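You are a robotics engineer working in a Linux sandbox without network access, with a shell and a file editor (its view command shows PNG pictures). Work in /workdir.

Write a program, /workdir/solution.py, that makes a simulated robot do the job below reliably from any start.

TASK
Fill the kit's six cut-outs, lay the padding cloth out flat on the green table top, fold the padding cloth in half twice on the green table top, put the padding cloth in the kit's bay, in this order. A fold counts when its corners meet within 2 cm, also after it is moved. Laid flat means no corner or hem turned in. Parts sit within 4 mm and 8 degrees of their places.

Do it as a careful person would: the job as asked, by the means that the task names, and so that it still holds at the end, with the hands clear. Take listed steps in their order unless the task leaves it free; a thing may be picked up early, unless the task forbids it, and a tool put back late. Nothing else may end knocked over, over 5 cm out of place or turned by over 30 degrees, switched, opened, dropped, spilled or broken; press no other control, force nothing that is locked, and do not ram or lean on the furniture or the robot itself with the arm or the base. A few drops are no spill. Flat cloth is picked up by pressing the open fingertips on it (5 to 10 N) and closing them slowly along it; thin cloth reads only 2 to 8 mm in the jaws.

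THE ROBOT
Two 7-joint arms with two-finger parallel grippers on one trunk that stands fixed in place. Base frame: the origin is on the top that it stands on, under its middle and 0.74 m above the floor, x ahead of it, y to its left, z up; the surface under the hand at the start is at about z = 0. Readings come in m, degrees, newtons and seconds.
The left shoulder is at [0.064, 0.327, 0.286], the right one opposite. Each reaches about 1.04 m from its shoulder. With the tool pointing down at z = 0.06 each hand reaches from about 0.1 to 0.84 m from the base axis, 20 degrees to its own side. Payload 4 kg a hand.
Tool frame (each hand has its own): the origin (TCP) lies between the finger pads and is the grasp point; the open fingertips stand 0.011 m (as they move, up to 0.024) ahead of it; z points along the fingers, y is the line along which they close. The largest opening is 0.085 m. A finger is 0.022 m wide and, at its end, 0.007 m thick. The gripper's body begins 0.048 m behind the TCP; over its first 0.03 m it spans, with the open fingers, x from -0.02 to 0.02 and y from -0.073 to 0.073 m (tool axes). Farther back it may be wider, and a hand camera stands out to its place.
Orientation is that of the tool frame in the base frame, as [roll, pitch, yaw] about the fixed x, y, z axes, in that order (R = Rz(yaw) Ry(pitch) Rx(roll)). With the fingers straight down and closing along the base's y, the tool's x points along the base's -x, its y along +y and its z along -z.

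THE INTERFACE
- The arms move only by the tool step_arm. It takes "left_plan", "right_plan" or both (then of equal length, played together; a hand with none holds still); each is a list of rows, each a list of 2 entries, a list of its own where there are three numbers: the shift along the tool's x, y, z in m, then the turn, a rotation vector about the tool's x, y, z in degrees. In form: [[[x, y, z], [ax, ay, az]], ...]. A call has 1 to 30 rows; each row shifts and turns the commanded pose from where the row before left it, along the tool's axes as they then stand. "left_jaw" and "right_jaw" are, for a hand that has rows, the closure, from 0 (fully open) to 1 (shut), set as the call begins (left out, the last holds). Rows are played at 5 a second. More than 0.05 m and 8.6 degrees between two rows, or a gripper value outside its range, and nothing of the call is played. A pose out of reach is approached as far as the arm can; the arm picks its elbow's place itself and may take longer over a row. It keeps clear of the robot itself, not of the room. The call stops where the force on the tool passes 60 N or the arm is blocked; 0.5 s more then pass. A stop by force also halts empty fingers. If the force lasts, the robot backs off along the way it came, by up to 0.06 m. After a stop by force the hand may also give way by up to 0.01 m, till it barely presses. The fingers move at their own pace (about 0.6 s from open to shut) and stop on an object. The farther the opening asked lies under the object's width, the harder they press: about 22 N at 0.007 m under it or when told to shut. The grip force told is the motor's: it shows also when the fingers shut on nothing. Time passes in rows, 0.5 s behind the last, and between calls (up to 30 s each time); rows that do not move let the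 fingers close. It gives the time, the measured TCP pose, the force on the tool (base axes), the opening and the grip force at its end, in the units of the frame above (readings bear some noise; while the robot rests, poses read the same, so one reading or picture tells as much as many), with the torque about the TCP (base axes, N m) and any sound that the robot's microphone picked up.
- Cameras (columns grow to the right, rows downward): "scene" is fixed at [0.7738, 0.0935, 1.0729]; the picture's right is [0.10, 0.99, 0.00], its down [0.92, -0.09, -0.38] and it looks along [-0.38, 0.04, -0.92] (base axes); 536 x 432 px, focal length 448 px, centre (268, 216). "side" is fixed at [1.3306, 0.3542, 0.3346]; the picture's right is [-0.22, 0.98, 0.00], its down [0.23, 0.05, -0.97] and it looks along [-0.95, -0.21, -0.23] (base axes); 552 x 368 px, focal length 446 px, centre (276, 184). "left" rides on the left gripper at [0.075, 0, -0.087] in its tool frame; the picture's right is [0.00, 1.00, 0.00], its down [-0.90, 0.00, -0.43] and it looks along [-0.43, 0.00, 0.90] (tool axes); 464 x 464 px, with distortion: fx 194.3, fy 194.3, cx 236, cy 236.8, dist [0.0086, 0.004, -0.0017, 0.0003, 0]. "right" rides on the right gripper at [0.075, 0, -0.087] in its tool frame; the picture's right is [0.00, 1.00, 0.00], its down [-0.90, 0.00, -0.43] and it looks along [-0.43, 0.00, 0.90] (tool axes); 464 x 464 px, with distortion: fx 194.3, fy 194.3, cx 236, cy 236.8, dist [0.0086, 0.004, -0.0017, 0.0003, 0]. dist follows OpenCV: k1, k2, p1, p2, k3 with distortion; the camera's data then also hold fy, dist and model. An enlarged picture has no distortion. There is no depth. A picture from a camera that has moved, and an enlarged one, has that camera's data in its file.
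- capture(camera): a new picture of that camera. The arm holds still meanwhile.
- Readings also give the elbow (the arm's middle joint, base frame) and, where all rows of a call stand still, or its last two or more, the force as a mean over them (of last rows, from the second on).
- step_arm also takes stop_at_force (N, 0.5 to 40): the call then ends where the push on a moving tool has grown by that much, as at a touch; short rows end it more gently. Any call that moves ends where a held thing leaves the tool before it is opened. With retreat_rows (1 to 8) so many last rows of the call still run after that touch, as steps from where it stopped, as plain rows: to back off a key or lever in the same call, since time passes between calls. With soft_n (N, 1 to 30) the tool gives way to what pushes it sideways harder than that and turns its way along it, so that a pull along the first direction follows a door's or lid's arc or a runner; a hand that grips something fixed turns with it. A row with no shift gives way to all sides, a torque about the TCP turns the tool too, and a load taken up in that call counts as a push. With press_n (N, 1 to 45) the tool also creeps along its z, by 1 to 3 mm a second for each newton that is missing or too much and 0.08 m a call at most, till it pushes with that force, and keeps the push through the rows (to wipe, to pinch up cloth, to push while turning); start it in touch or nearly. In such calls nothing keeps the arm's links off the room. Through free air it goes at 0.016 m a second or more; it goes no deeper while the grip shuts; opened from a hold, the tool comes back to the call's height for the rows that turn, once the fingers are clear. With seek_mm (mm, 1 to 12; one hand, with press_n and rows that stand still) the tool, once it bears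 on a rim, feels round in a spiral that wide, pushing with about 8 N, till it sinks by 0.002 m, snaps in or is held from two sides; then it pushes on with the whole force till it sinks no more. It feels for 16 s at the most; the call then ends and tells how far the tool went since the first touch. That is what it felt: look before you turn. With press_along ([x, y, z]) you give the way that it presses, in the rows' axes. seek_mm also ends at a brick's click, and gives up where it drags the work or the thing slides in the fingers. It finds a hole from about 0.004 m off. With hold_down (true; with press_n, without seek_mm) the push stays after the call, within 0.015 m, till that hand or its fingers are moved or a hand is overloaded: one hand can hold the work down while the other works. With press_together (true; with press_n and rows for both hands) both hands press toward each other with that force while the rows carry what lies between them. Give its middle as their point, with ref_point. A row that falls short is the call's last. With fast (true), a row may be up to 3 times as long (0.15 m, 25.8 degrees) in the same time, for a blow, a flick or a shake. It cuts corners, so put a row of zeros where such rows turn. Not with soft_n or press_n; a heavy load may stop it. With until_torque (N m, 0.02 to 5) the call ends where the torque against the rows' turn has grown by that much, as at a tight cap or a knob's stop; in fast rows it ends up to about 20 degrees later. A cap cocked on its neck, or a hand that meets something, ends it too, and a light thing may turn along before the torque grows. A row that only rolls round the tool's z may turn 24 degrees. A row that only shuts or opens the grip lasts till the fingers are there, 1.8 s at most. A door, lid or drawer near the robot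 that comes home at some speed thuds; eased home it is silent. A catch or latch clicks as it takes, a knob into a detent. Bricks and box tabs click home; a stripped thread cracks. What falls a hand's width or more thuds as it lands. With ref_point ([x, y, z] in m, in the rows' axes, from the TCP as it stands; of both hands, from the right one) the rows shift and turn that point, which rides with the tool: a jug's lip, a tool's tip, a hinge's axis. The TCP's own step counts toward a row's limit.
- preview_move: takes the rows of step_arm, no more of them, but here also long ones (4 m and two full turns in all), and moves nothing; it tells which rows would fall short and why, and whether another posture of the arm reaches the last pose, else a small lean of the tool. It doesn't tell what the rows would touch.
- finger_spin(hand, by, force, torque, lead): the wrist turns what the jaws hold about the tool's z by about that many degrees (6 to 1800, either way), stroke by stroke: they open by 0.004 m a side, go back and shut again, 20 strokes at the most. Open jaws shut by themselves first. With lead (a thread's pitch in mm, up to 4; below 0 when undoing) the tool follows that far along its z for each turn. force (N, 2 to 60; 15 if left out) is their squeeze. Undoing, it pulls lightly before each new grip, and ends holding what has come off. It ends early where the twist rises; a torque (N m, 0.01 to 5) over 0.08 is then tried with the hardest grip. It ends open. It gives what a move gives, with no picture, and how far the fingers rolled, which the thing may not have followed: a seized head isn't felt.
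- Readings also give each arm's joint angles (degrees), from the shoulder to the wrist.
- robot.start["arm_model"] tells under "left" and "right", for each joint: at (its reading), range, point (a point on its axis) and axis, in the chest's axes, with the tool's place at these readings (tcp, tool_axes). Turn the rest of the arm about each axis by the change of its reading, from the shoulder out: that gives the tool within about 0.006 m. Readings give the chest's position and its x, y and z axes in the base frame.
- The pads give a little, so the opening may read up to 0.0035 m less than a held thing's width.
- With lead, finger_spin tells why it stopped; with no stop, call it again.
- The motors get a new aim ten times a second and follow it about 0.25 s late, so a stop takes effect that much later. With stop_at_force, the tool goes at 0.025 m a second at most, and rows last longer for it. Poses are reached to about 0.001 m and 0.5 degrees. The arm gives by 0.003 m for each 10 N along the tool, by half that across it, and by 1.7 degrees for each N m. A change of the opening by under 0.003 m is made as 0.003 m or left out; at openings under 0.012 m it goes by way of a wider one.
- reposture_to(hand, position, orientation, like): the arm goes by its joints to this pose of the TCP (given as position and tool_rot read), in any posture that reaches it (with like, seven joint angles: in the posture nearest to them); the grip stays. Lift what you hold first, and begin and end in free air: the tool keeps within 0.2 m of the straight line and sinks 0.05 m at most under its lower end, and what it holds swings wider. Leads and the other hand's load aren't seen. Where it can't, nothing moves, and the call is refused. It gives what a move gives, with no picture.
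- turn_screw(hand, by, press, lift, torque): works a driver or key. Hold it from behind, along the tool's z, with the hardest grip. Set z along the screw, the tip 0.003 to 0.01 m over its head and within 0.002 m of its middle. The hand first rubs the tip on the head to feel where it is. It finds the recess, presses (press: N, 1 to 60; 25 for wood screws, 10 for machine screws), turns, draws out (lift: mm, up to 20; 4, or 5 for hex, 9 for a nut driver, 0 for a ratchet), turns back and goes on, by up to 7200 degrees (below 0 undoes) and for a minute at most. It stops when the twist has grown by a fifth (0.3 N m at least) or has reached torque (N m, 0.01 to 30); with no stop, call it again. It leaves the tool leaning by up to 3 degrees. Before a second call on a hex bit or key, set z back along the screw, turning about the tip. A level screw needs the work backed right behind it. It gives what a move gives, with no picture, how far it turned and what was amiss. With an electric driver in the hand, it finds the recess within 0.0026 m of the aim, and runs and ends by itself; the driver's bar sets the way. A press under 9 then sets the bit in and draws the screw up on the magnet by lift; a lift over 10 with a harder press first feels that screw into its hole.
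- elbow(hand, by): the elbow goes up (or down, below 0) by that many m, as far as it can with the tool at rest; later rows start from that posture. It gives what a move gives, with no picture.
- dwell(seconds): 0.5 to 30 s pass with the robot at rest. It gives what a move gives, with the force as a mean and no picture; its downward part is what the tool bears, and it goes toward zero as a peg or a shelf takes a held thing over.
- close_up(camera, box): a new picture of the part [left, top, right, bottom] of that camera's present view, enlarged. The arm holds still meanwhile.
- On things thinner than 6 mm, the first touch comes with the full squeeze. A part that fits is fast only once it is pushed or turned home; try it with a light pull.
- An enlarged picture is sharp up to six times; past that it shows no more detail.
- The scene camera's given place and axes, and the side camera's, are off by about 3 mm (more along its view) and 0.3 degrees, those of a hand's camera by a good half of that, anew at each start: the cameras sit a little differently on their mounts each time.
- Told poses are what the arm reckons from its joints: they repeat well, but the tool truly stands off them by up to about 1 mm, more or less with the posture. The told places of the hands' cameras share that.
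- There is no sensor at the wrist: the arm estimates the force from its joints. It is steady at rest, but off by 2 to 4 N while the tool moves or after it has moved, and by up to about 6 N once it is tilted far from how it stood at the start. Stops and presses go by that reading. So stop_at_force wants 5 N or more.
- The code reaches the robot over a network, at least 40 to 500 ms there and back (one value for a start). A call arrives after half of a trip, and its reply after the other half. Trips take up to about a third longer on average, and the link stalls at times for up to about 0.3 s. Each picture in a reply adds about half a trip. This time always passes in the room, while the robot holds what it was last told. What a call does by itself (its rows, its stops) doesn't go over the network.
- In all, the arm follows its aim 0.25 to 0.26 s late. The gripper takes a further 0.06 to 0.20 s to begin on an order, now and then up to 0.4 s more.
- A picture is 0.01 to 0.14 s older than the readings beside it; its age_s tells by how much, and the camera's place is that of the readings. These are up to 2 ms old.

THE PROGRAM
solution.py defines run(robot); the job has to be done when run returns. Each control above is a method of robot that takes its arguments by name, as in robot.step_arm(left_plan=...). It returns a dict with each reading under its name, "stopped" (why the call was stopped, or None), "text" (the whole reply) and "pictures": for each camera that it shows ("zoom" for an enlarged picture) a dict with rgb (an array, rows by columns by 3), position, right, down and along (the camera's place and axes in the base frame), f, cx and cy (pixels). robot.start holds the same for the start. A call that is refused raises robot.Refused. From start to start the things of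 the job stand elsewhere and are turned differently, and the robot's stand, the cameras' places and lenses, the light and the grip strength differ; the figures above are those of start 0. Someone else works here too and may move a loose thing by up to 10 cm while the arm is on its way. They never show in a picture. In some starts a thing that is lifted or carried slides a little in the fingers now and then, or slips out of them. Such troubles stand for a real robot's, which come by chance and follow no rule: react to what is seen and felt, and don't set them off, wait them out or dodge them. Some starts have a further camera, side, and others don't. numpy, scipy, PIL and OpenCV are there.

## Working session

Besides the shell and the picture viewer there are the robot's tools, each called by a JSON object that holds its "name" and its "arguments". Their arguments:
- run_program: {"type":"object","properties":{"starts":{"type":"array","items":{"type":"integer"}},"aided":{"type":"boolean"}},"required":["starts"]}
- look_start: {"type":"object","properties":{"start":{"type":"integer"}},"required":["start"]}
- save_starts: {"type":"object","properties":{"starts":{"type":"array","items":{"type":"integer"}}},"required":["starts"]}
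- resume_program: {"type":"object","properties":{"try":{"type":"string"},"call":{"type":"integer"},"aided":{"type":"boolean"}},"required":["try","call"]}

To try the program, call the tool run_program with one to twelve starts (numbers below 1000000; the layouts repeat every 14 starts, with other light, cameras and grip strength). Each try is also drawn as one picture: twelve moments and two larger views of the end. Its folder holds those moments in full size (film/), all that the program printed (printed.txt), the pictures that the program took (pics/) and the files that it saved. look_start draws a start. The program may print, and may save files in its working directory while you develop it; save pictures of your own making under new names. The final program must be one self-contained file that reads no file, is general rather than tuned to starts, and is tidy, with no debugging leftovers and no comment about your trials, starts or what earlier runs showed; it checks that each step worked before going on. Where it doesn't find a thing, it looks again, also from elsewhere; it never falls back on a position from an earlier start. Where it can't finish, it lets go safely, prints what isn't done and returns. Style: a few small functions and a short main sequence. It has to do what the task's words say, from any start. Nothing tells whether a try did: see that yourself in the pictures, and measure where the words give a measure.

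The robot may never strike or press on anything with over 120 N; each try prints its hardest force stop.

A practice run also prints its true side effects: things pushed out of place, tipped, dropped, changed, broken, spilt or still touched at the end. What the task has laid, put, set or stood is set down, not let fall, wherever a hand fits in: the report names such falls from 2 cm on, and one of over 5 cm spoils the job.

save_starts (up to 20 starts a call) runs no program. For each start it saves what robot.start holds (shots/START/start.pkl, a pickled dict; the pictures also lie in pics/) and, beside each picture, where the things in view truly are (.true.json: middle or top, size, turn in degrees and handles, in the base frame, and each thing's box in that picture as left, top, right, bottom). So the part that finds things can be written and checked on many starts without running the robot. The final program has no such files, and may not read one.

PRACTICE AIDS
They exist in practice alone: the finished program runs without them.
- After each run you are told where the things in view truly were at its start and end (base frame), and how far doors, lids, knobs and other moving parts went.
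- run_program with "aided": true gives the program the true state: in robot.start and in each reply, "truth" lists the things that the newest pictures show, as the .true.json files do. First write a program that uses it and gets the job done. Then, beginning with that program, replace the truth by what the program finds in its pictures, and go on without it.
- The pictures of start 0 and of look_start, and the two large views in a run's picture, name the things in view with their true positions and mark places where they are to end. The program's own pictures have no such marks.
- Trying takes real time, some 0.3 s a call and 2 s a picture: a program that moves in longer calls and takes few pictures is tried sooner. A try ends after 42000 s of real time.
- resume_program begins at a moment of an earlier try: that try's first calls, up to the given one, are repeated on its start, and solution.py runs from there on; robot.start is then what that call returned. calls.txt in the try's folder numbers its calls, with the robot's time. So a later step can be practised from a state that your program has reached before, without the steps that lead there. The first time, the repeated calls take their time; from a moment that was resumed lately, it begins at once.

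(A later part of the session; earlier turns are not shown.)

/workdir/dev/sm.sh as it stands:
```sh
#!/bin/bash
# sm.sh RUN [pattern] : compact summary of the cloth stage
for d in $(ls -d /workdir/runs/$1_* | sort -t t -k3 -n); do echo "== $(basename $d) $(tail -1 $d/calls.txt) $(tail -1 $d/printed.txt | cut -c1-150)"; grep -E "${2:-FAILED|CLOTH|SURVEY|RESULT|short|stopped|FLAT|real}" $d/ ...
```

```bash
cd /workdir; dev/sm.sh 060 'FAILED|SURVEY|RESULT|short|stopped|# FLAT|variant' 125
```

```text
== 060_start0 661 1506.4 s step_arm 
  380 work [[0.3433 0.0683] 45] variant 1
  395   # SURVEY 0 area 0.20 open 0.21 top 0.056 sides [100 71 141 154] diag [170 127]
  535   # SURVEY 1 area 0.54 open 0.54 top 0.033 sides [258 301 199 241] diag [331 103]
  599   # SURVEY 2 area 0.85 open 0.83 top 0.022 sides [253 294 222 309] diag [387 379]
  898   # SURVEY 3 area 0.87 open 0.86 top 0.017 sides [250 280 223 312] diag [367 389]
 1202   # SURVEY 4 area 0.89 open 0.88 top 0.016 sides [248 291 250 313] diag [398 384]
 1503    short right 0.01415 [0.55   0.0598 0.0288] None at [  0.5586   0.0486   0.0292 223.      -0.6138   0.6582] [38.4 58.
 1506 FAILED the cloth could not be laid out flat
== 060_start1 342 626.6 s step_arm 
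  103    stopped: stopped in row 6 (left hand): the held thing left the tool; the commanded pose is now the measured one
  253 work [[0.3473 0.0643] 45] variant 0
  267   # SURVEY 0 area 0.18 open 0.19 top 0.057 sides [89 85 139 138] diag [174 118]
  307    short right 0.01978 [0.3785 0.0949 0.027 ] 275.9 at [  0.3828   0.1004   0.0455 276.4327  -0.7706  -5.6223] [36.2 48
  311    short right 0.02286 [0.3831 0.1009 0.11  ] None at [  0.3781   0.1014   0.0877 276.2148   0.781    6.6242] [43 49.7 
  330   # SURVEY 1 area 0.24 open 0.25 top 0.05 sides [115 185 130 223] diag [196 140]
  454   # SURVEY 2 area 0.35 open 0.36 top 0.038 sides [190 278 154 253] diag [397 194]
  527   # SURVEY 3 area 0.51 open 0.52 top 0.029 sides [249 190 210 237] diag [71 339]
  586   # SURVEY 4 area 0.72 open 0.72 top 0.039 sides [283 181 251 246] diag [291 381]
  627 FAILED the cloth could not be laid out flat
== 060_start2 494 1006.9 s step_arm 
  307 work [[0.3433 0.0683] 45] variant 1
  321   # SURVEY 0 area 0.22 open 0.24 top 0.071 sides [109 108 169 142] diag [217 120]
  353   # SURVEY 1 area 0.24 open 0.26 top 0.066 sides [99 124 171 143] diag [220 129]
  445   # SURVEY 2 area 0.36 open 0.36 top 0.043 sides [292 77 260 114] diag [332 203]
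  575   # SURVEY 3 area 0.53 open 0.53 top 0.032 sides [265 248 169 262] diag [101 362]
  637   # SURVEY 4 area 0.92 open 0.92 top 0.02 sides [306 310 275 294] diag [427 410]
  775   # FLAT open 1 top 0.01 sides [316 317 311 312] diag [447 441]
  840 RESULT fold1 [6 12]
  955 RESULT fold2 max 43
 1004 RESULT bay max 29
== 060_start3 537 1105.3 s step_arm 
  271    short right 0.02958 [0.1463 0.3112 0.088 ] 200 at [  0.1672   0.3038   0.1076 200.0003   0.0428  -0.4101] [83.9 55.2
  272    short right 0.02807 [0.146  0.3107 0.088 ] 200 at [  0.1661   0.3038   0.1063 200.0003   0.0428  -0.4101] [84 55.2 9
  419 work [[0.33 0.  ] 0] variant 1
  431   # SURVEY 0 area 0.22 open 0.22 top 0.062 sides [104 84 154 177] diag [187 144]
  551   # SURVEY 1 area 0.55 open 0.56 top 0.035 sides [288 310 223 297] diag [418 88]
  612   # SURVEY 2 area 0.90 open 0.89 top 0.017 sides [287 295 250 315] diag [427 385]
  905    stopped: stopped in row 13 (right hand): the held thing left the tool; the commanded pose is now the measured one
  928   # SURVEY 3 area 0.41 open 0.41 top 0.054 sides [308 171 163 221] diag [137 240]
  994   # SURVEY 4 area 0.89 open 0.89 top 0.026 sides [285 308 290 263] diag [422 387]
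 1105 FAILED the cloth could not be laid out flat
== 060_start4 382 694.3 s step_arm 
  218 work [[0.3433 0.0683] 45] variant 0
  231   # SURVEY 0 area 0.22 open 0.22 top 0.061 sides [103 76 168 162] diag [178 149]
  273    stopped: stopped in row 3 (right hand): the force on the tool passed its limit at 163 N (the readings are from after
  294   # SURVEY 1 area 0.27 open 0.27 top 0.061 sides [89 90 43 200] diag [166 120]
  378   # SURVEY 2 area 0.55 open 0.56 top 0.02 sides [245 271 294 305] diag [439 72]
  420   # SURVEY 3 area 0.56 open 0.58 top 0.016 sides [234 269 294 298] diag [433 77]
  474   # SURVEY 4 area 0.86 open 0.85 top 0.031 sides [265 287 269 295] diag [411 378]
  694 FAILED the cloth could not be laid out flat
== 060_start5 382 803.0 s step_arm 
  315 work [[0.3433 0.0683] 45] variant 1
  330   # SURVEY 0 area 0.22 open 0.23 top 0.062 sides [92 81 139 159] diag [171 136]
  503   # SURVEY 1 area 0.41 open 0.41 top 0.053 sides [178 42 220 212] diag [186 251]
  589    stopped: stopped in row 2 (left hand): the held thing left the tool; the commanded pose is now the measured one
  620   # SURVEY 2 area 0.38 open 0.4 top 0.038 sides [158 225 161 223] diag [380 66]
  664   # SURVEY 3 area 0.40 open 0.41 top 0.036 sides [153 226 161 219] diag [377 66]
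  706    short right 0.02315 [0.3289 0.1123 0.027 ] 262.4 at [  0.3329   0.116    0.0495 262.2652  -1.4585  -5.5544] [45 45 -
  710    stopped: stopped in row 4 (right hand): the force on the tool passed its limit at 66 N (the readings are from after 
  712    stopped: stopped in row 5 (right hand): the arm was blocked (hand on the other arm); the commanded pose is now the m
  730   # SURVEY 4 area 0.29 open 0.29 top 0.039 sides [129 82 119 105] diag [201 40]
  803 FAILED the cloth could not be laid out flat
== 060_start6 443 837.5 s step_arm 
  196    stopped: stopped in row 11 (right hand): the held thing left the tool; the commanded pose is now the measured one
  396    stopped: stopped in row 1 (left hand): the held thing left the tool; the commanded pose is now the measured one
  480 work [[0.35 0.  ] 0] variant 1
  492   # SURVEY 0 area 0.22 open 0.23 top 0.058 sides [89 85 160 159] diag [171 150]
  609   # SURVEY 1 area 0.33 open 0.35 top 0.044 sides [224 193 135 250] diag [383 82]
  658    short left 0.02171 [ 0.2614 -0.1086  0.027 ] 135 at [  0.264   -0.1149   0.0476 134.9955  -3.5354   3.677 ] [64.1 40
  662    short left 0.02493 [ 0.2638 -0.115   0.11  ] None at [  0.2652  -0.1112   0.0854 135.0935  -2.4796   2.7535] [62.4 3
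  683   # SURVEY 2 area 0.31 open 0.31 top 0.052 sides [87 98 75 171] diag [116 172]
  725    short left 0.03473 [ 0.2955 -0.0892  0.062 ] 118.5 at [  0.3014  -0.0993   0.0947 118.4244  -4.6883   8.0373] [51.9 
  728    stopped: stopped in row 2 (left hand): the force on the tool passed its limit at 69 N (the readings are from after t
  729    stopped: stopped in row 4 (left hand): the force on the tool passed its limit at 86 N (the readings are from after t
  732    short right 0.01773 [ 0.5526 -0.5049  0.36  ] 180 at [  0.5549  -0.5145   0.3453 179.7756   1.3924  -2.0051] [-27.1 
  747   # SURVEY 3 area 0.27 open 0.27 top 0.042 sides [92 105 62 146] diag [194 55]
  793    short left 0.02 [ 0.3466 -0.0496  0.027 ] 95.12 at [ 0.3493 -0.0504  0.0468 94.8324 -1.142   5.2225] [36.4 42.2 -22.
  796    stopped: stopped in row 4 (left hand): the force on the tool passed its limit at 64 N (the readings are from after t
  798    stopped: stopped in row 4 (left hand): the force on the tool passed its limit at 85 N (the readings are from after t
  801    short right 0.0188 [ 0.5526 -0.5049  0.36  ] 180 at [  0.5554  -0.5126   0.3431 180.2712   1.1147  -2.9944] [-29.4 3
  816   # SURVEY 4 area 0.27 open 0.29 top 0.042 sides [183 120 130 219] diag [272 45]
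  838 FAILED the cloth could not be laid out flat
== 060_start7 349 680.2 s step_arm 
  254 work [[0.3433 0.0683] 45] variant 1
  269   # SURVEY 0 area 0.22 open 0.23 top 0.061 sides [91 89 153 174] diag [179 148]
  390   # SURVEY 1 area 0.33 open 0.34 top 0.045 sides [167 178 92 99] diag [21 267]
  438    short left 0.02938 [0.3381 0.0064 0.062 ] 96.31 at [ 0.3403 -0.0028  0.0898 95.7311 -1.2836  8.816 ] [10.9 42.7 -53.
  440    stopped: stopped in row 2 (right hand): the force on the tool passed its limit at 64 N (the readings are from after 
  442    stopped: stopped in row 4 (right hand): the force on the tool passed its limit at 70 N (the readings are from after 
  446    short right 0.02287 [ 0.5526 -0.5049  0.36  ] 180 at [  0.5558  -0.5151   0.3398 179.9817   0.9996  -2.1001] [-22.2 
  460   # SURVEY 2 area 0.25 open 0.26 top 0.042 sides [123 80 79 134] diag [200 28]
  539   # SURVEY 3 area 0.36 open 0.37 top 0.038 sides [156 79 119 129] diag [230 60]
  627   # SURVEY 4 area 0.35 open 0.35 top 0.04 sides [125 220 125 157] diag [147 276]
  676    short left 0.01518 [0.3448 0.0393 0.027 ] 93.25 at [ 0.3463  0.0351  0.0415 92.9257 -0.8479  4.8632] [12.3 46 -46.6 
  680    short left 0.01782 [0.3459 0.0352 0.11  ] None at [ 0.3459  0.0331  0.0923 93.248   1.2408 -6.0397] [16.3 45.3 -51.1
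  680 FAILED the cloth could not be laid out flat
== 060_start9 319 611.9 s step_arm 
  277 work [[0.3433 0.0683] 45] variant 1
  291   # SURVEY 0 area 0.25 open 0.25 top 0.058 sides [94 105 179 162] diag [196 158]
  407   # SURVEY 1 area 0.29 open 0.3 top 0.036 sides [7 112 123 178] diag [115 171]
  448   # SURVEY 2 area 0.29 open 0.3 top 0.032 sides [12 114 117 175] diag [119 164]
  484    short right 0.03753 [0.3724 0.1339 0.062 ] 277.3 at [  0.3793   0.1443   0.0974 278.0531  -0.7891  -8.597 ] [44 43.8
  487    stopped: stopped in row 3 (right hand): the force on the tool passed its limit at 74 N (the readings are from after 
  488    short right 0.1666 [0.3752 0.1606 0.3   ] None at [  0.3781   0.155    0.1335 278.7942  -0.04     2.22  ] [50.5 47.5
  507   # SURVEY 3 area 0.25 open 0.25 top 0.046 sides [118 71 206 99] diag [160 139]
  553    short left 0.02483 [ 0.3205 -0.0225  0.2001] 104.6 at [  0.3236  -0.0004   0.211  104.4016   0.4398  -0.5065] [15.1 
  554    short left 0.1165 [ 0.3205 -0.0225  0.062 ] 104.6 at [  0.3229  -0.0072   0.1775 104.4013   0.4149  -0.4097] [17.7 3
  559    stopped: stopped in row 6 (left hand): the force on the tool passed its limit at 84 N (the readings are from after t
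  578   # SURVEY 4 area 0.21 open 0.22 top 0.055 sides [194 109 99 114] diag [92 130]
  612 FAILED the cloth could not be laid out flat
== 060_start10 246 413.0 s step_arm Refused: it found no way there; nothing moved
  110    stopped: stopped in row 12 (right hand): the held thing left the tool; the commanded pose is now the measured one
  361 work [[0.3433 0.0683] 45] variant 1
  374   # SURVEY 0 area 0.22 open 0.23 top 0.072 sides [94 62 165 133] diag [155 139]
  408    short right 0.039 [0.2786 0.143  0.062 ] 241.4 at [  0.2836   0.1564   0.0983 241.3918  -4.5879  -8.2049] [64.6 37.6
  411    stopped: stopped in row 3 (right hand): the force on the tool passed its limit at 75 N (the readings are from after 
  412    short right 0.1614 [0.2873 0.1718 0.3   ] None at [  0.2876   0.1705   0.1386 241.9      1.2246   2.2935] [63.9 42.9
  413    short right 0.7568 [ 0.5526 -0.5049  0.36  ] 180 at [  0.29     0.1699   0.1397 242.0022   1.0854   2.2543] [63.7 42
== 060_start12 420 844.5 s step_arm 
  295 work [[0.3433 0.0683] 45] variant 1
  308   # SURVEY 0 area 0.21 open 0.21 top 0.061 sides [103 77 162 154] diag [180 140]
  428   # SURVEY 1 area 0.48 open 0.5 top 0.033 sides [246 113 228 287] diag [351 153]
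  466    stopped: stopped in row 11 (right hand): the held thing left the tool; the commanded pose is now the measured one
  494   # SURVEY 2 area 0.35 open 0.35 top 0.036 sides [233 88 156 159] diag [276 166]
  624   # SURVEY 3 area 0.42 open 0.42 top 0.03 sides [301 91 294 87] diag [369 219]
  687   # SURVEY 4 area 0.94 open 0.92 top 0.023 sides [292 264 299 296] diag [433 378]
  844 FAILED the cloth could not be laid out flat
== 060_start13 402 855.0 s step_arm 
   94    stopped: stopped in row 5 (right hand): the held thing left the tool; the commanded pose is now the measured one
  392 work [[0.35 0.  ] 0] variant 1
  405   # SURVEY 0 area 0.17 open 0.2 top 0.074 sides [103 102 142 144] diag [202 119]
  448    short right 0.01957 [0.3744 0.0421 0.027 ] 274.9 at [  0.3782   0.0464   0.0457 275.2319  -1.0154  -5.3153] [38.2 42
  452    short left 0.01635 [0.3567 0.2194 0.11  ] None at [ 0.3612  0.2186  0.1257 89.988  -2.0941  4.8015] [-20.4 23.6 -47 
  452    short right 0.0234 [0.3782 0.0462 0.11  ] None at [  0.3746   0.0472   0.0869 274.6357   1.2195   4.7146] [43.7 42.3
  454    stopped: stopped in row 5 (right hand): the arm was blocked (hand on the other arm); the commanded pose is now the m
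  458    short right 0.01618 [ 0.5526 -0.5049  0.36  ] 180 at [  0.5544  -0.5098   0.3447 179.9092  -0.5034  -2.0992] [-16 30
  473   # SURVEY 1 area 0.32 open 0.33 top 0.054 sides [209 102 68 216] diag [155 74]
  602   # SURVEY 2 area 0.46 open 0.46 top 0.028 sides [148 299 85 200] diag [151 338]
  662   # SURVEY 3 area 0.84 open 0.83 top 0.036 sides [267 274 227 276] diag [391 346]
  805   # SURVEY 4 area 0.18 open 0.18 top 0.059 sides [134 99 114 100] diag [84 72]
  855 FAILED the cloth could not be laid out flat
```

```bash
cd /workdir && ls && wc -l src/*.py dev/* 2>/dev/null | tail -60 && cat src/a_core.py src/b_eyes.py
```

```text
__pycache__
dev
pics
runs
shots
solution.py
src
start0
    216 src/a_core.py
    164 src/b_eyes.py
    158 src/c_kit.py
    179 src/d_fill.py
    128 src/e_shape.py
    102 src/f_hands.py
    182 src/g_spread.py
     56 src/h_fold.py
   1186 dev/S.py
      0 dev/__pycache__
     23 dev/aided_parts.py
      4 dev/build.sh
     53 dev/cl.py
      0 dev/counter
     83 dev/dev.py
      2 dev/last.sh
    126 dev/lib.py
   2644 dev/m1.png
  11439 dev/m2.png
     11 dev/mont.py
     24 dev/old_e_cloth.py
      3 dev/sm.sh
     10 dev/t1.py
     27 dev/t10.py
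     10 dev/t11.py
      9 dev/t12.py
     18 dev/t13.py
     15 dev/t2.py
     19 dev/t3.py
     10 dev/t4.py
     18 dev/t5.py
     29 dev/t6.py
     16 dev/t7.py
     19 dev/t8.py
     17 dev/t9.py
     33 dev/vw.py
     41 dev/x1.py
     43 dev/x10.py
     54 dev/x11.py
     11 dev/x2.py
     18 dev/x3.py
     21 dev/x4.py
     14 dev/x5.py
     28 dev/x6.py
     28 dev/x7.py
     24 dev/x8.py
     22 dev/x9.py
      5 dev/zm.sh
  17342 total
"""Fill the kit's cut-outs, spread the padding cloth, fold it twice and put it in the bay."""
import itertools
from collections import namedtuple

import cv2
import numpy as np
from scipy.optimize import least_squares
from scipy.spatial.transform import Rotation

SIDE = {"left": 1, "right": -1}
FULL_GAP = 0.085
OTHER = {"left": "right", "right": "left"}
STILL = [[0, 0, 0], [0, 0, 0]]

# A hand's pose: TCP place, yaw (the camera is on the side yaw + 180, the jaws close along
# yaw + 90) and tilt (the way the wrist leans, in degrees; None leans only as reach needs).
Pose = namedtuple("Pose", "xy z yaw tilt", defaults=(None, None))


class Failed(Exception):
    """A step of the job could not be done."""


# ---------------------------------------------------------------- geometry

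def unit(degrees):
    return np.array([np.cos(np.radians(degrees)), np.sin(np.radians(degrees))])


def heading(vector):
    return np.degrees(np.arctan2(vector[1], vector[0]))


def length(vectors):
    return np.linalg.norm(vectors, axis=-1)


def cross(a, b):
    return a[..., 0] * b[..., 1] - a[..., 1] * b[..., 0]


def wrap(angle, centre=0, period=360):
    return (angle - centre + period / 2) % period - period / 2 + centre


def turned(points, degrees):
    return np.asarray(points, float) @ np.array([unit(degrees), unit(degrees + 90)])


def raised(points, z):
    points = np.asarray(points, float)
    return np.concatenate([points, np.full(points.shape[:-1] + (1,), z)], -1)


def tool_rotation(yaw, tilt=(0, 0)):
    upright = Rotation.from_euler("xyz", [180, 0, 180 + yaw], degrees=True)
    return Rotation.from_rotvec([-tilt[1], tilt[0], 0], degrees=True) * upright


def shoulder(hand):
    return np.array([0.064, 0.327 * SIDE[hand]])


def reach(hand, xy):
    return length(xy - shoulder(hand))


def easy_yaw(hand, xy):
    """The yaw at which the wrist joint is in the middle of its range."""
    return heading(xy - shoulder(hand)) + 180


def fitting_yaw(hand, xy, yaw, period=360):
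    return wrap(yaw, easy_yaw(hand, xy), period)


def strain(hand, xy, yaw):
    """A cost that grows as a yaw nears the end of the wrist's range."""
    turn = abs(yaw - easy_yaw(hand, xy))
    return turn / 100 + max(turn - 125, 0) / 5 + max(turn - 155, 0) * 3


def needed_tilt(hand, xy, z, way=None):
    """The smallest lean of the tool, along a way or else to the shoulder, that lets the arm get there."""
    upper, fore, tool = 0.421, 0.315, 0.31
    way = unit(easy_yaw(hand, xy) if way is None else way)
    for lean in sorted(range(-50, 51), key=abs):
        wrist = xy + tool * np.sin(np.radians(lean)) * way
        out, up = reach(hand, wrist), z + tool * np.cos(np.radians(lean)) - 0.286
        span = np.hypot(out, up)
        if 0.262 < span < 0.715:
            opening = np.arccos((upper ** 2 + span ** 2 - fore ** 2) / (2 * upper * span))
            lift = np.degrees(np.arctan2(out, up) - opening)
            bend = np.degrees(np.arccos((span ** 2 - upper ** 2 - fore ** 2) / (2 * upper * fore)))
            if lift > 8 and 180 - lift - bend - lean * way @ unit(easy_yaw(hand, wrist)) < 110:
                return lean * way
    return np.zeros(2)


def leans(hands, poses):
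    """The tilts for hands that move together: as reach needs, and away from each other when close."""
    apart = np.subtract(poses[0].xy, poses[-1].xy)
    way = heading(apart) + 90 if 0 < length(apart) < 0.3 else None
    splay = 10 * unit(heading(apart)) * (0 < length(apart) < 0.16)
    return [needed_tilt(hand, pose.xy, pose.z, way) + side * splay for hand, pose, side in zip(hands, poses, (1, -1))]


def tip_ahead(gap):
    """How far the fingertips stand ahead of the TCP at an opening."""
    return np.interp(gap, [0, 0.02, 0.043, 0.055, 0.07, 0.085],
                     [0.0235, 0.0233, 0.022, 0.02, 0.0165, 0.0105])


# ---------------------------------------------------------------- arms

class Arms:
    """Moves the hands through poses and keeps the latest readings."""

    def __init__(self, robot):
        self.robot = robot
        self.reading = robot.start

    def call(self, control, **arguments):
        reply = getattr(self.robot, control)(**arguments)
        if "left_position" in reply:
            self.reading = reply
        dev.called(self, control, reply)  #dev
        return reply

    def gap(self, hand):
        return self.reading[hand + "_finger_gap"]

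    def force(self, hand):
        return np.array(self.reading[hand + "_wrist_force"])

    def pose(self, hand):
        """The measured pose, its yaw counted as the wrist joint is wound."""
        x, y, z = self.reading[hand + "_position"]
        rotation = Rotation.from_euler("xyz", self.reading[hand + "_tool_rot"], degrees=True)
        spin = (rotation * tool_rotation(0).inv()).as_quat()
        wound = easy_yaw(hand, (x, y)) - SIDE[hand] * self.reading[hand + "_joint angles"][6]
        yaw = wrap(np.degrees(2 * np.arctan2(spin[2], spin[3])), wound)
        lean = (rotation * tool_rotation(yaw).inv()).as_rotvec(degrees=True)
        return Pose(np.array([x, y]), z, yaw, np.array([lean[1], -lean[0]]))

    def rows(self, paths, step, turn):
        """Rows that take the hands through their lists of poses together."""
        now = {hand: np.hstack(self.pose(hand)) for hand in paths}
        plans = {hand + "_plan": [] for hand in paths}
        for poses in zip(*paths.values()):
            goals = {hand: np.hstack([xy, z, now[hand][3] if yaw is None else yaw, lean if tilt is None else tilt])
                     for hand, (xy, z, yaw, tilt), lean in zip(paths, poses, leans(paths, poses))}
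            changes = np.array([goals[hand] - now[hand] for hand in paths])
            count = 1 + int(max(length(changes[:, :3]).max() / step, length(changes[:, 3:]).max() / turn))
            for hand, change in zip(paths, changes):
                rotations = [tool_rotation(state[3], state[4:])
                             for state in np.linspace(now[hand], goals[hand], count + 1)]
                plans[hand + "_plan"] += [[a.inv().apply(change[:3] / count).tolist(),
                                           (a.inv() * b).as_rotvec(degrees=True).tolist()]
                                          for a, b in zip(rotations, rotations[1:])]
            now = goals
        return plans

    def move(self, paths, step=0.045, turn=8, settle=0, gap=None, **options):
        """Takes each hand through its list of poses; tells whether all arrived."""
        plans = {name: plan + [STILL] * settle for name, plan in self.rows(paths, step, turn).items()}
        if gap is not None:
            options.update({hand + "_jaw": 1 - gap / FULL_GAP for hand in paths})
        for first in range(0, max(map(len, plans.values())), 30):
            part = {name: plan[first:first + 30] for name, plan in plans.items()}
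            if self.call("step_arm", **part, **options)["stopped"]:
                return False
        dev.short(self, paths)  #dev
        return all(length(np.hstack(self.pose(hand))[:3] - np.hstack(path[-1][:2])) < 0.014
                   for hand, path in paths.items())

    def go(self, hand, *path, **options):
        return self.move({hand: path}, **options)

    def can(self, paths):
        """Whether the hands would get through their poses."""
        reply = self.call("preview_move", **self.rows(paths, 0.3, 60))
        dev.log("preview", reply["text"][:150])  #dev
        return not any("fall short" in key for key in reply)

    def grip(self, hands, gap, rows=3, **options):
        """Sets the jaws while the hands stand still."""
        for hand in hands:
            options.update({hand + "_plan": [STILL] * rows, hand + "_jaw": 1 - gap / FULL_GAP})
        return self.call("step_arm", **options)

    def rise(self, hands, z, **options):
        poses = {hand: self.pose(hand) for hand in hands}
        return self.move({hand: [Pose(pose.xy, max(pose.z, z))] for hand, pose in poses.items()}, **options)

    def travel(self, hand, goal, *rest, **options):
        """Goes to a pose on an arc round the shoulder, which a straight line may pass too near."""
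        here = self.pose(hand)
        ends = [(easy_yaw(hand, xy), reach(hand, xy), z, here.yaw if yaw is None else yaw)
                for xy, z, yaw, _ in (here, goal)]
        arc = np.linspace(*ends, 2 + int(abs(ends[1][0] - ends[0][0]) / 25))[1:-1]
        path = [Pose(shoulder(hand) - max(out, 0.29) * unit(angle), z, yaw) for angle, out, z, yaw in arc]
        return self.go(hand, *path, goal, *rest, **options)

    def park(self, hand, swing=20):
        """Takes a hand up and aside, and unwinds its arm if that is in an awkward posture."""
        spot, pose = shoulder(hand) + 0.52 * unit(SIDE[hand] * swing), self.pose(hand)
        outside = shoulder(hand) - max(reach(hand, pose.xy), 0.34) * unit(easy_yaw(hand, pose.xy))
        if length(pose.xy - spot) > 0.01:
            self.go(hand, Pose(pose.xy, max(pose.z, 0.13)), Pose(outside, max(pose.z, 0.3)))
            self.travel(hand, Pose(spot, 0.36, 180))
        joints = self.reading[hand + "_joint angles"]
        if joints[1] < 3 or abs(joints[2]) > 50 or length(self.pose(hand).xy - spot) > 0.02:
            dev.log("reposture", hand, joints)  #dev
            self.call("reposture_to", hand=hand, position=[*spot.tolist(), 0.36],
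                      orientation=[180, 0, 0], like=[-swing, 30, 0, 90, 0, 70, swing])


# ---------------------------------------------------------------- pictures

class Picture:
    """A camera picture with its place in the room; colours are relative to the table's green."""

    def __init__(self, data, green=1.0):
        self.rgb = (np.asarray(data["rgb"], np.float32) + 2) / np.float32(green)
        self.position = np.array(data["position"])
        self.axes = np.array([data["right"], data["down"], data["along"]]).T
        self.focal = np.array([data["f"], data.get("fy") or data["f"]])
        self.centre = np.array([data["cx"], data["cy"]])
        self.dist = data.get("dist")

    def pixels(self, points):
        seen = (np.asarray(points, float) - self.position) @ self.axes
        flat = seen[..., :2] / np.maximum(seen[..., 2:], 1e-3)
        if self.dist is not None:
            k1, k2, p1, p2, k3 = self.dist
            x, y = np.clip(flat[..., 0], -3, 3), np.clip(flat[..., 1], -3, 3)
            r = x * x + y * y
            scale = 1 + r * (k1 + r * (k2 + r * k3))
            flat = np.stack([x * scale + 2 * p1 * x * y + p2 * (r + 2 * x * x),
                             y * scale + 2 * p2 * x * y + p1 * (r + 2 * y * y)], -1)
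        return self.centre + self.focal * flat

    def colours(self, points, blur=0.8):
        """The log colours at a grid of points; NaN where the picture does not show them."""
        uv = np.clip(self.pixels(points), -9, 9999).astype(np.float32)
        image = np.log(cv2.GaussianBlur(self.rgb, (0, 0), blur))
        return cv2.remap(image, uv[..., 0], uv[..., 1], cv2.INTER_LINEAR, borderValue=[np.nan] * 3)


class Plan:
    """A picture redrawn as seen from above, on a level plane; rows run along y, columns along x."""

    def __init__(self, picture, centre, half, cell, z=0.0):
        self.cell, self.z = cell, z
        steps = np.arange(-round(half / cell), round(half / cell) + 1) * cell
        self.xy = np.asarray(centre) + np.dstack(np.meshgrid(steps, steps))
        red, green, blue = np.moveaxis(picture.colours(raised(self.xy, z)), -1, 0)
        self.seen = np.isfinite(green)
        self.light, self.red, self.blue = green, red - green, blue - green

    def mask(self, colour):
        red, blue = self.red, self.blue
        return {"green": (abs(red) < 0.16) & (abs(blue) < 0.2),
                "orange": (red > 0.78) & (blue < -0.3),
                "red": (red > 0.7) & (blue > -0.3),
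                "yellow": (red > 0.25) & (red < 0.78) & (blue < -0.22),
                "grey": (red > 0.1) & (red < 0.5) & (abs(blue - 0.15) < 0.2) & (self.light > -0.5),
                "blue": (blue > 0.35) & (red < 0.25)}[colour]

    def disc(self, radius):
        size = 2 * round(radius / self.cell) + 1
        return cv2.getStructuringElement(cv2.MORPH_ELLIPSE, (size, size))

    def grown(self, mask, by):
        return cv2.dilate(mask.astype(np.uint8), self.disc(by)) > 0

    def blobs(self, mask, bridge):
        """The mask's connected patches, largest first, with gaps up to bridge closed."""
        closed = cv2.morphologyEx(mask.astype(np.uint8), cv2.MORPH_CLOSE, self.disc(bridge / 2))
        _, labels, stats, _ = cv2.connectedComponentsWithStats(closed)
        return [labels == 1 + i for i in np.argsort(-stats[1:, 4])[:40]]

    def matches(self, feature, shapes, yaws, margin=0.002):
        """Yields the score, place and yaw of each match of some (polygon, value) pairs, best first."""
        radius = max(length(shape).max() for shape, _ in shapes)
        size = int(np.ceil((radius + margin) / self.cell))
        feature = np.nan_to_num(feature.astype(np.float32))
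        feature += np.float32(0.01) * (np.indices(feature.shape).sum(0) % 2)
        best, best_yaw = -1, 0
        for yaw in yaws:
            drawing = np.zeros((2 * size + 1,) * 2, np.float32)
            for shape, value in shapes:
                corners = np.round((turned(shape, yaw) / self.cell + size) * 16).astype(np.int32)
                cv2.fillPoly(drawing, [corners], value, shift=4)
            scores = cv2.matchTemplate(feature, cv2.GaussianBlur(drawing, (0, 0), 1), cv2.TM_CCOEFF_NORMED)
            best, best_yaw = np.maximum(best, scores), np.where(scores > best, yaw, best_yaw)
        places = self.xy[size:-size, size:-size]
        while True:
            cell = np.unravel_index(best.argmax(), best.shape)
            yield best[cell], places[cell], best_yaw[cell]
            best[length(places - places[cell]) < 1.5 * radius] = -1

    def within(self, polygon):
        corners = np.round((polygon - self.xy[0, 0]) / self.cell).astype(np.int32)
        return cv2.fillPoly(np.zeros(self.seen.shape, np.uint8), [corners], 1) > 0


class Rig(Arms):
    """The arms together with the cameras on their hands."""

    def __init__(self, robot):
        super().__init__(robot)
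        self.green = {}
        self.bias = {hand: np.zeros(2) for hand in SIDE}

    def picture(self, hand, point=None, radius=None):
        """A hand camera's whole view, or an enlargement of what lies round a point."""
        pose = self.pose(hand)
        rotation = tool_rotation(pose.yaw, pose.tilt)
        if point is None:
            data = self.call("capture", camera=hand)["pictures"][hand]
        else:
            x, y, z = rotation.inv().apply(point - raised(pose.xy, pose.z)) - (0.075, 0, -0.087)
            scale = 194.3 / max(0.903 * z - 0.43 * x, 0.05)
            middle = np.clip((236, 236.8) + scale * np.array([y, -0.903 * x - 0.43 * z]), 20, 444)
            frame = np.clip([*middle - scale * radius, *middle + scale * radius], 0, 464)
            data = self.call("close_up", camera=hand, box=frame.tolist())["pictures"]["zoom"]
        picture = Picture(data, self.green.get(hand, 1.0))
        picture.position -= raised(turned(self.bias[hand], pose.yaw), 0)
        return picture

    def look(self, hand, point, yaw, radius, above=0.072, aside=0.0, step=0.045):
        """Brings a hand's camera over a point and takes an enlarged picture of it."""
        there = Pose(point[:2] + (0.055 - aside) * unit(yaw), point[2] + above, yaw)
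        if length(np.hstack(self.pose(hand))[:4] - np.hstack(there[:3])) > 0.002:
            self.travel(hand, there, step=step, settle=1)
        self.balance(hand)
        return self.picture(hand, point, radius)

    def balance(self, hand):
        """Learns how a camera sees the table's green; tells whether that is known."""
        if hand not in self.green:
            rgb = cv2.GaussianBlur(self.picture(hand).rgb, (0, 0), 1.5).reshape(-1, 3)
            green = (rgb[:, 0] < 0.9 * rgb[:, 1]) & (rgb[:, 2] < rgb[:, 1]) & (rgb[:, 1] > 25)
            if green.mean() > 0.03:
                self.green[hand] = np.median(rgb[green], 0)
        return hand in self.green


def edge_samples(polygon, spacing=0.002):
    """Points along a counter-clockwise polygon's sides, and the outward normals there."""
    points, normals = [], []
    for start, end in zip(polygon, np.roll(polygon, -1, 0)):
        count = max(round(length(end - start) / spacing) - 1, 1)
        points += list(np.linspace(start, end, count + 2)[1:-1])
        normals += [unit(heading(end - start) - 90)] * count
    return np.array(points), np.array(normals)


def fit_edges(picture, edges, xy, yaw, top, foot, faint):
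    """Shifts and turns an upright shape onto its outline; also tells the share of it that fits."""
    for span in (0.004, 0.0022, 0.0022):
        arms, normals = turned(edges[0], yaw), turned(edges[1], yaw)
        facing = np.sum((picture.position[:2] - xy - arms) * normals, 1) > 0
        offsets = np.arange(span, -span, -0.0001)
        grid = np.concatenate([(xy + arms)[:, None] + offsets[:, None] * normals[:, None],
                               np.where(facing, foot, top)[:, None, None] + 0 * offsets[:, None]], 2)
        colours = np.nan_to_num(picture.colours(grid, blur=1.3))
        change = length(colours[:, 6:] - colours[:, :-6])
        peaks = (change[:, 1:-1] >= change[:, :-2]) & (change[:, 1:-1] > change[:, 2:])
        peaks &= change[:, 1:-1] > np.maximum(faint * change.max(1, keepdims=True), 0.09)
        found, out = peaks.any(1), offsets[4 + peaks.argmax(1)]
        moves = np.c_[normals, cross(arms, normals) / 0.03, np.ones(len(out))]
        model = np.vstack([moves[found], np.diag([0.01, 0.01, 0.3, 1])])
        wanted = np.r_[out[found], 0, 0, 0, 0] * 1000
        shift = least_squares(lambda p: model @ p - wanted, np.zeros(4),
                              loss="cauchy", f_scale=span * 120).x / 1000
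        xy, yaw = xy + shift[:2], yaw + np.degrees(shift[2] / 0.03)
    return xy, yaw, np.mean(found & (abs(moves @ shift - out) < 0.0007))
```

```bash
cd /workdir && cat src/e_shape.py src/f_hands.py
```

```text
# ---------------------------------------------------------------- seeing the cloth

CLOTH, SPACING = 0.314, 0.002
Corner = namedtuple("Corner", "tip behind ahead angle index")


def trace(picture, centre, half):
    """The largest patch of cloth in a picture, as evenly spaced points counter-clockwise round it."""
    plan = Plan(picture, centre, half, 0.001 if half < 0.35 else 0.002, 0.002)
    cloth = cv2.morphologyEx(plan.mask("yellow").astype(np.uint8), cv2.MORPH_OPEN, plan.disc(0.002))
    for blob in plan.blobs(cloth, 0.006)[:5]:
        border = plan.grown(blob, 0.012) & ~blob
        if blob.sum() * plan.cell ** 2 < 0.003 or (plan.mask("green") | plan.mask("blue"))[border].mean() < 0.25:
            continue
        column, row = max(cv2.findContours(blob.astype(np.uint8), 0, 1)[0], key=len)[::-1, 0].T
        ring = plan.xy[row, column]
        ring = np.mean([np.roll(ring, shift, 0) for shift in (-1, 0, 1)], 0)
        run = np.r_[0, np.cumsum(length(np.diff(ring, axis=0)))]
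        return np.array([np.interp(np.arange(0, run[-1], SPACING), run, each) for each in ring.T]).T
    return None


def area(outline):
    return cross(outline, np.roll(outline, -1, 0)).sum() / 2


def middle(outline):
    return np.array(cv2.minEnclosingCircle(outline.astype(np.float32) * 1000)[0]) / 1000


def fit_line(points):
    """A point on the line through some points, and its direction from the first to the last."""
    dx, dy, x, y = cv2.fitLine(np.float32(points) * 1000, cv2.DIST_HUBER, 0, 0.01, 0.001).ravel()
    way = np.array([dx, dy], float)
    return np.array([x, y], float) / 1000, way * np.sign(way @ (points[-1] - points[0]))


def meet(first, second):
    return first[0] + first[1] * cross(second[0] - first[0], second[1]) / cross(first[1], second[1])


def corners(outline):
    """The outline's pointed places, each with the directions of the edges that leave it."""
    behind, ahead = np.roll(outline, 12, 0) - outline, np.roll(outline, -12, 0) - outline
    angles = (heading(behind.T) - heading(ahead.T)) % 360
    found = []
    for index in np.flatnonzero(angles < 135):
        if angles[index] == np.roll(angles, 8 - index)[:17].min():
            lines = [fit_line(outline[(index + way * np.arange(4, 21)) % len(outline)]) for way in (-1, 1)]
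            angle = (heading(lines[0][1]) - heading(lines[1][1])) % 360
            if 20 < angle < 140:
                tip = meet(*lines) if length(meet(*lines) - outline[index]) < 0.008 else outline[index]
                found.append(Corner(tip, lines[0][1], lines[1][1], angle, index))
    return found


def inward(corner):
    return unit(heading(corner.behind + corner.ahead))


def frame(outline):
    """The four corners, counter-clockwise, where the outline's four main sides would meet."""
    points = cv2.boxPoints(cv2.minAreaRect(np.float32(outline) * 1000)).astype(float) / 1000
    for _ in range(2):
        marks = np.sort([length(outline - point).argmin() for point in points])
        sides = np.split(np.roll(outline, -marks[0], 0), marks[1:] - marks[0])
        if min(map(len, sides)) < 10:
            break
        lines = [fit_line(side) for side in sides]
        points = np.array([meet(lines[i - 1], lines[i]) for i in range(4)])
    return points


def tips(outline):
    """The outline's outermost points towards the corners of its frame."""
    square = frame(outline)
    return outline[np.argmax(outline @ (square - square.mean(0)).T, 0)]


def sides(points):
    return length(np.roll(points, -1, 0) - points)


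def view_cloth(rig, hand, near, radius=0.27, turn=0):
    """The cloth's outline as a hand's camera sees it from above a place."""
    yaw = easy_yaw(hand, near) + turn
    picture = rig.look(hand, raised(near, 0), yaw, radius, above=1.45 * radius, aside=0.1 * radius)
    outline = trace(picture, near, radius + 0.02)
    dev.keep("cloth", c=near, half=radius + 0.02, outline=outline, green=rig.green.get(hand), hand=hand, bias=rig.bias[hand])  #dev
    return outline


def survey(rig, near, radius=0.27):
    """Clears the view and gives the cloth's outline, looking for it elsewhere if need be."""
    rig.park("right")
    rig.park("left")
    rig.grip(SIDE, 0)
    elsewhere = (trace(picture, (0.35, 0.1), 0.6) for picture in views(rig))
    for _ in range(8):
        over = shoulder("left") - np.clip(reach("left", near), 0.25, 0.62) * unit(easy_yaw("left", near))
        over[0] = max(over[0], 0.2)
        outline = view_cloth(rig, "left", over, radius)
        if outline is None:
            outline = next((each for each in elsewhere if each is not None), None)
            if outline is None:
                break
        elif length(outline - over).max() < radius - 0.02 or radius > 0.25 and length(middle(outline) - near) < 0.015:
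            return outline
        near, radius = middle(outline), 0.27
    raise Failed("the cloth was not found")


def work_place(rig, tray):
    """Where on the table the open cloth has most room, and the way along which it is laid there."""
    way = wrap(tray.yaw, 10, 90)
    wanted, free = 0.35 * unit(way / 4), False
    for turn in (-45, 45):
        picture = rig.look("left", raised(wanted, 0), easy_yaw("left", wanted) + turn, 0.6, above=0.38)
        plan = Plan(picture, wanted, 0.4, 0.004)
        free |= plan.mask("green") | plan.mask("yellow")
    taken = ~plan.blobs(free, 0.03)[0]
    square = plan.within(wanted + turned(box(-CLOTH, CLOTH, -CLOTH, CLOTH) / 2, way))
    room = cv2.distanceTransform(1 - cv2.dilate(np.uint8(taken), np.uint8(square)), cv2.DIST_L2, 5) * plan.cell
    merit = np.minimum(room, 0.045) - 0.4 * length(plan.xy - wanted)
    dev.save("room.png", np.dstack([taken * 255, room * 3000, square * 100])[::-1])  #dev
    return Place(plan.xy.reshape(-1, 2)[merit.argmax()], way)


# ---------------------------------------------------------------- handling the cloth

PINCH, TOUCH_Z, HOVER_Z = 0.044, 0.027, 0.11


def stance(rig, grips, turn=0, goal=None):
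    """Poses for some (place, closing direction) pairs, easy on the wrists there and after a turn."""
    options = []
    for flips in itertools.product((90, -90), repeat=len(grips)):
        poses = {hand: Pose(xy, TOUCH_Z, fitting_yaw(hand, xy, closing + flip))
                 for (hand, (xy, closing)), flip in zip(grips.items(), flips)}
        cost = sum(strain(hand, xy, yaw) + strain(hand, xy if goal is None else goal, yaw + turn)
                   for hand, (xy, _, yaw, _) in poses.items())
        bodies = [np.array([xy, xy - 0.08 * unit(yaw)]) for xy, _, yaw, _ in poses.values()]
        if len(bodies) == 2:
            cost += 3000 * max(0.115 - length(bodies[0][:, None] - bodies[1]).min(), 0) ** 2
        options.append((cost, poses))
    return min(options, key=lambda option: option[0])[1]


def share_out(*grips):
    """Gives two (place, closing direction) pairs to the hands that are nearest to them."""
    return min(({"left": left, "right": right} for left, right in (grips, grips[::-1])),
               key=lambda option: sum(reach(hand, grip[0]) ** 2 for hand, grip in option.items()))


def come_down(rig, poses, gap):
    """Brings the fingertips just over the table; tells whether all hands got there."""
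    centre = np.mean([pose.xy for pose in poses.values()], 0)
    for hand, pose in poses.items():
        aside = (len(poses) - 1) * max(0.11 - length(pose.xy - centre), 0) * unit(heading(pose.xy - centre))
        rig.rise([hand], HOVER_Z)
        rig.travel(hand, Pose(pose.xy + aside, (rig.pose(hand).z + HOVER_Z) / 2, pose.yaw), gap=gap)
    return (rig.move({hand: [pose._replace(z=HOVER_Z), pose._replace(z=pose.z + 0.035)] for hand, pose in poses.items()})
            and rig.move({hand: [pose] for hand, pose in poses.items()}, step=0.015))


def holding(rig, hands):
    return all(0.001 < rig.gap(hand) < 0.016 for hand in hands)


def pinch(rig, poses, width=PINCH, layers=1, steps=6):
    """Presses the open fingertips on cloth and closes them; tells whether all hands have enough of it."""
    if not come_down(rig, poses, width):
        return False
    rig.grip(poses, width, rows=5, press_n=8)
    for gap in np.linspace(width, 0.005, steps + 1)[1:]:
        rig.grip(poses, gap, rows=2, press_n=8)
    pressed = {hand: rig.pose(hand) for hand in poses}
    rig.move({hand: [pose._replace(z=pose.z + 0.0022)] for hand, pose in pressed.items()})
    rig.grip(poses, 0, rows=1)
    rig.move({hand: [pose._replace(z=pose.z + 0.012)] for hand, pose in pressed.items()}, step=0.005)
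    dev.log("  pinched", [(h, rig.gap(h), rig.reading[h + "_grasp_force"], rig.pose(h).xy, rig.pose(h).yaw) for h in poses])  #dev
    dev.cl("pinched")  #dev
    if holding(rig, poses) and all(rig.gap(hand) > 0.0016 * layers for hand in poses):
        return True
    rig.move({hand: [pose._replace(z=pose.z + 0.003)] for hand, pose in pressed.items()}, step=0.005)
    rig.grip(poses, width, rows=5, press_n=4)
    return False


def let_go(rig, hands):
    """Lowers whatever cloth the hands hold to the table, opens them and lifts them clear."""
    low = {hand: [Pose(rig.pose(hand).xy, 0.05)] for hand in hands
           if holding(rig, [hand]) and rig.pose(hand).z > 0.06}
    if low:
        rig.move(low, step=0.03)
    shut = [hand for hand in hands if holding(rig, [hand])]
    if shut:
        rig.grip(shut, 0.03)
    rig.rise(hands, HOVER_Z, step=0.02)


def lay(rig, hands, turn, end, depth, span=None, run_up=0.08, floor=0.0, clear=0.03):
    """Lifts the held cloth till it hangs, turns it, and draws it down flat, up to a place."""
    held = {hand: rig.pose(hand) for hand in hands}
    centre, way = np.mean([pose.xy for pose in held.values()], 0), unit(end.yaw)
    touch, run, low = floor + depth + 0.013, depth - 0.03, floor + 0.032
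    start = end.xy - (run + run_up) * way

    def through(stops, **options):
        paths = {}
        for hand, pose in held.items():
            arm = (pose.xy - centre) * (span / 2 / length(pose.xy - centre) if span else 1)
            paths[hand] = [Pose(xy + turned(arm, turn * share), z, pose.yaw + turn * share) for xy, z, share in stops]
        rig.move(paths, **options)
        return holding(rig, hands) and all(length(rig.pose(hand).xy - paths[hand][-1].xy) < 0.04 for hand in hands)

    first = min(0.3, 0.25 * depth / length(start - centre))
    lift = [(centre + (start - centre) * first * share, (touch + clear) * share, 0) for share in (0.5, 1)]
    carry = [(centre + (start - centre) * (first + (1 - first) * share), touch + clear, share)
             for share in (0.25, 0.5, 0.75, 1)]
    draw = [(end.xy - back * run * way, low + (touch - 0.015 - low) * height, 1)
            for back, height in ((1, 1), (0.5, 0.55), (0.1, 0.07), (0, 0))]
    if not through(lift + carry + [(start, touch + 0.01, 1)], step=0.01 + depth / 20, settle=4):
        return False
    dev.log("  gaps", [rig.gap(h) for h in hands]); dev.cl("hang"); dev.peek(rig, "side", depth)  #dev
    done = through(draw, step=0.008 + depth / 25, settle=1)
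    dev.cl("laid")  #dev
    return done
```

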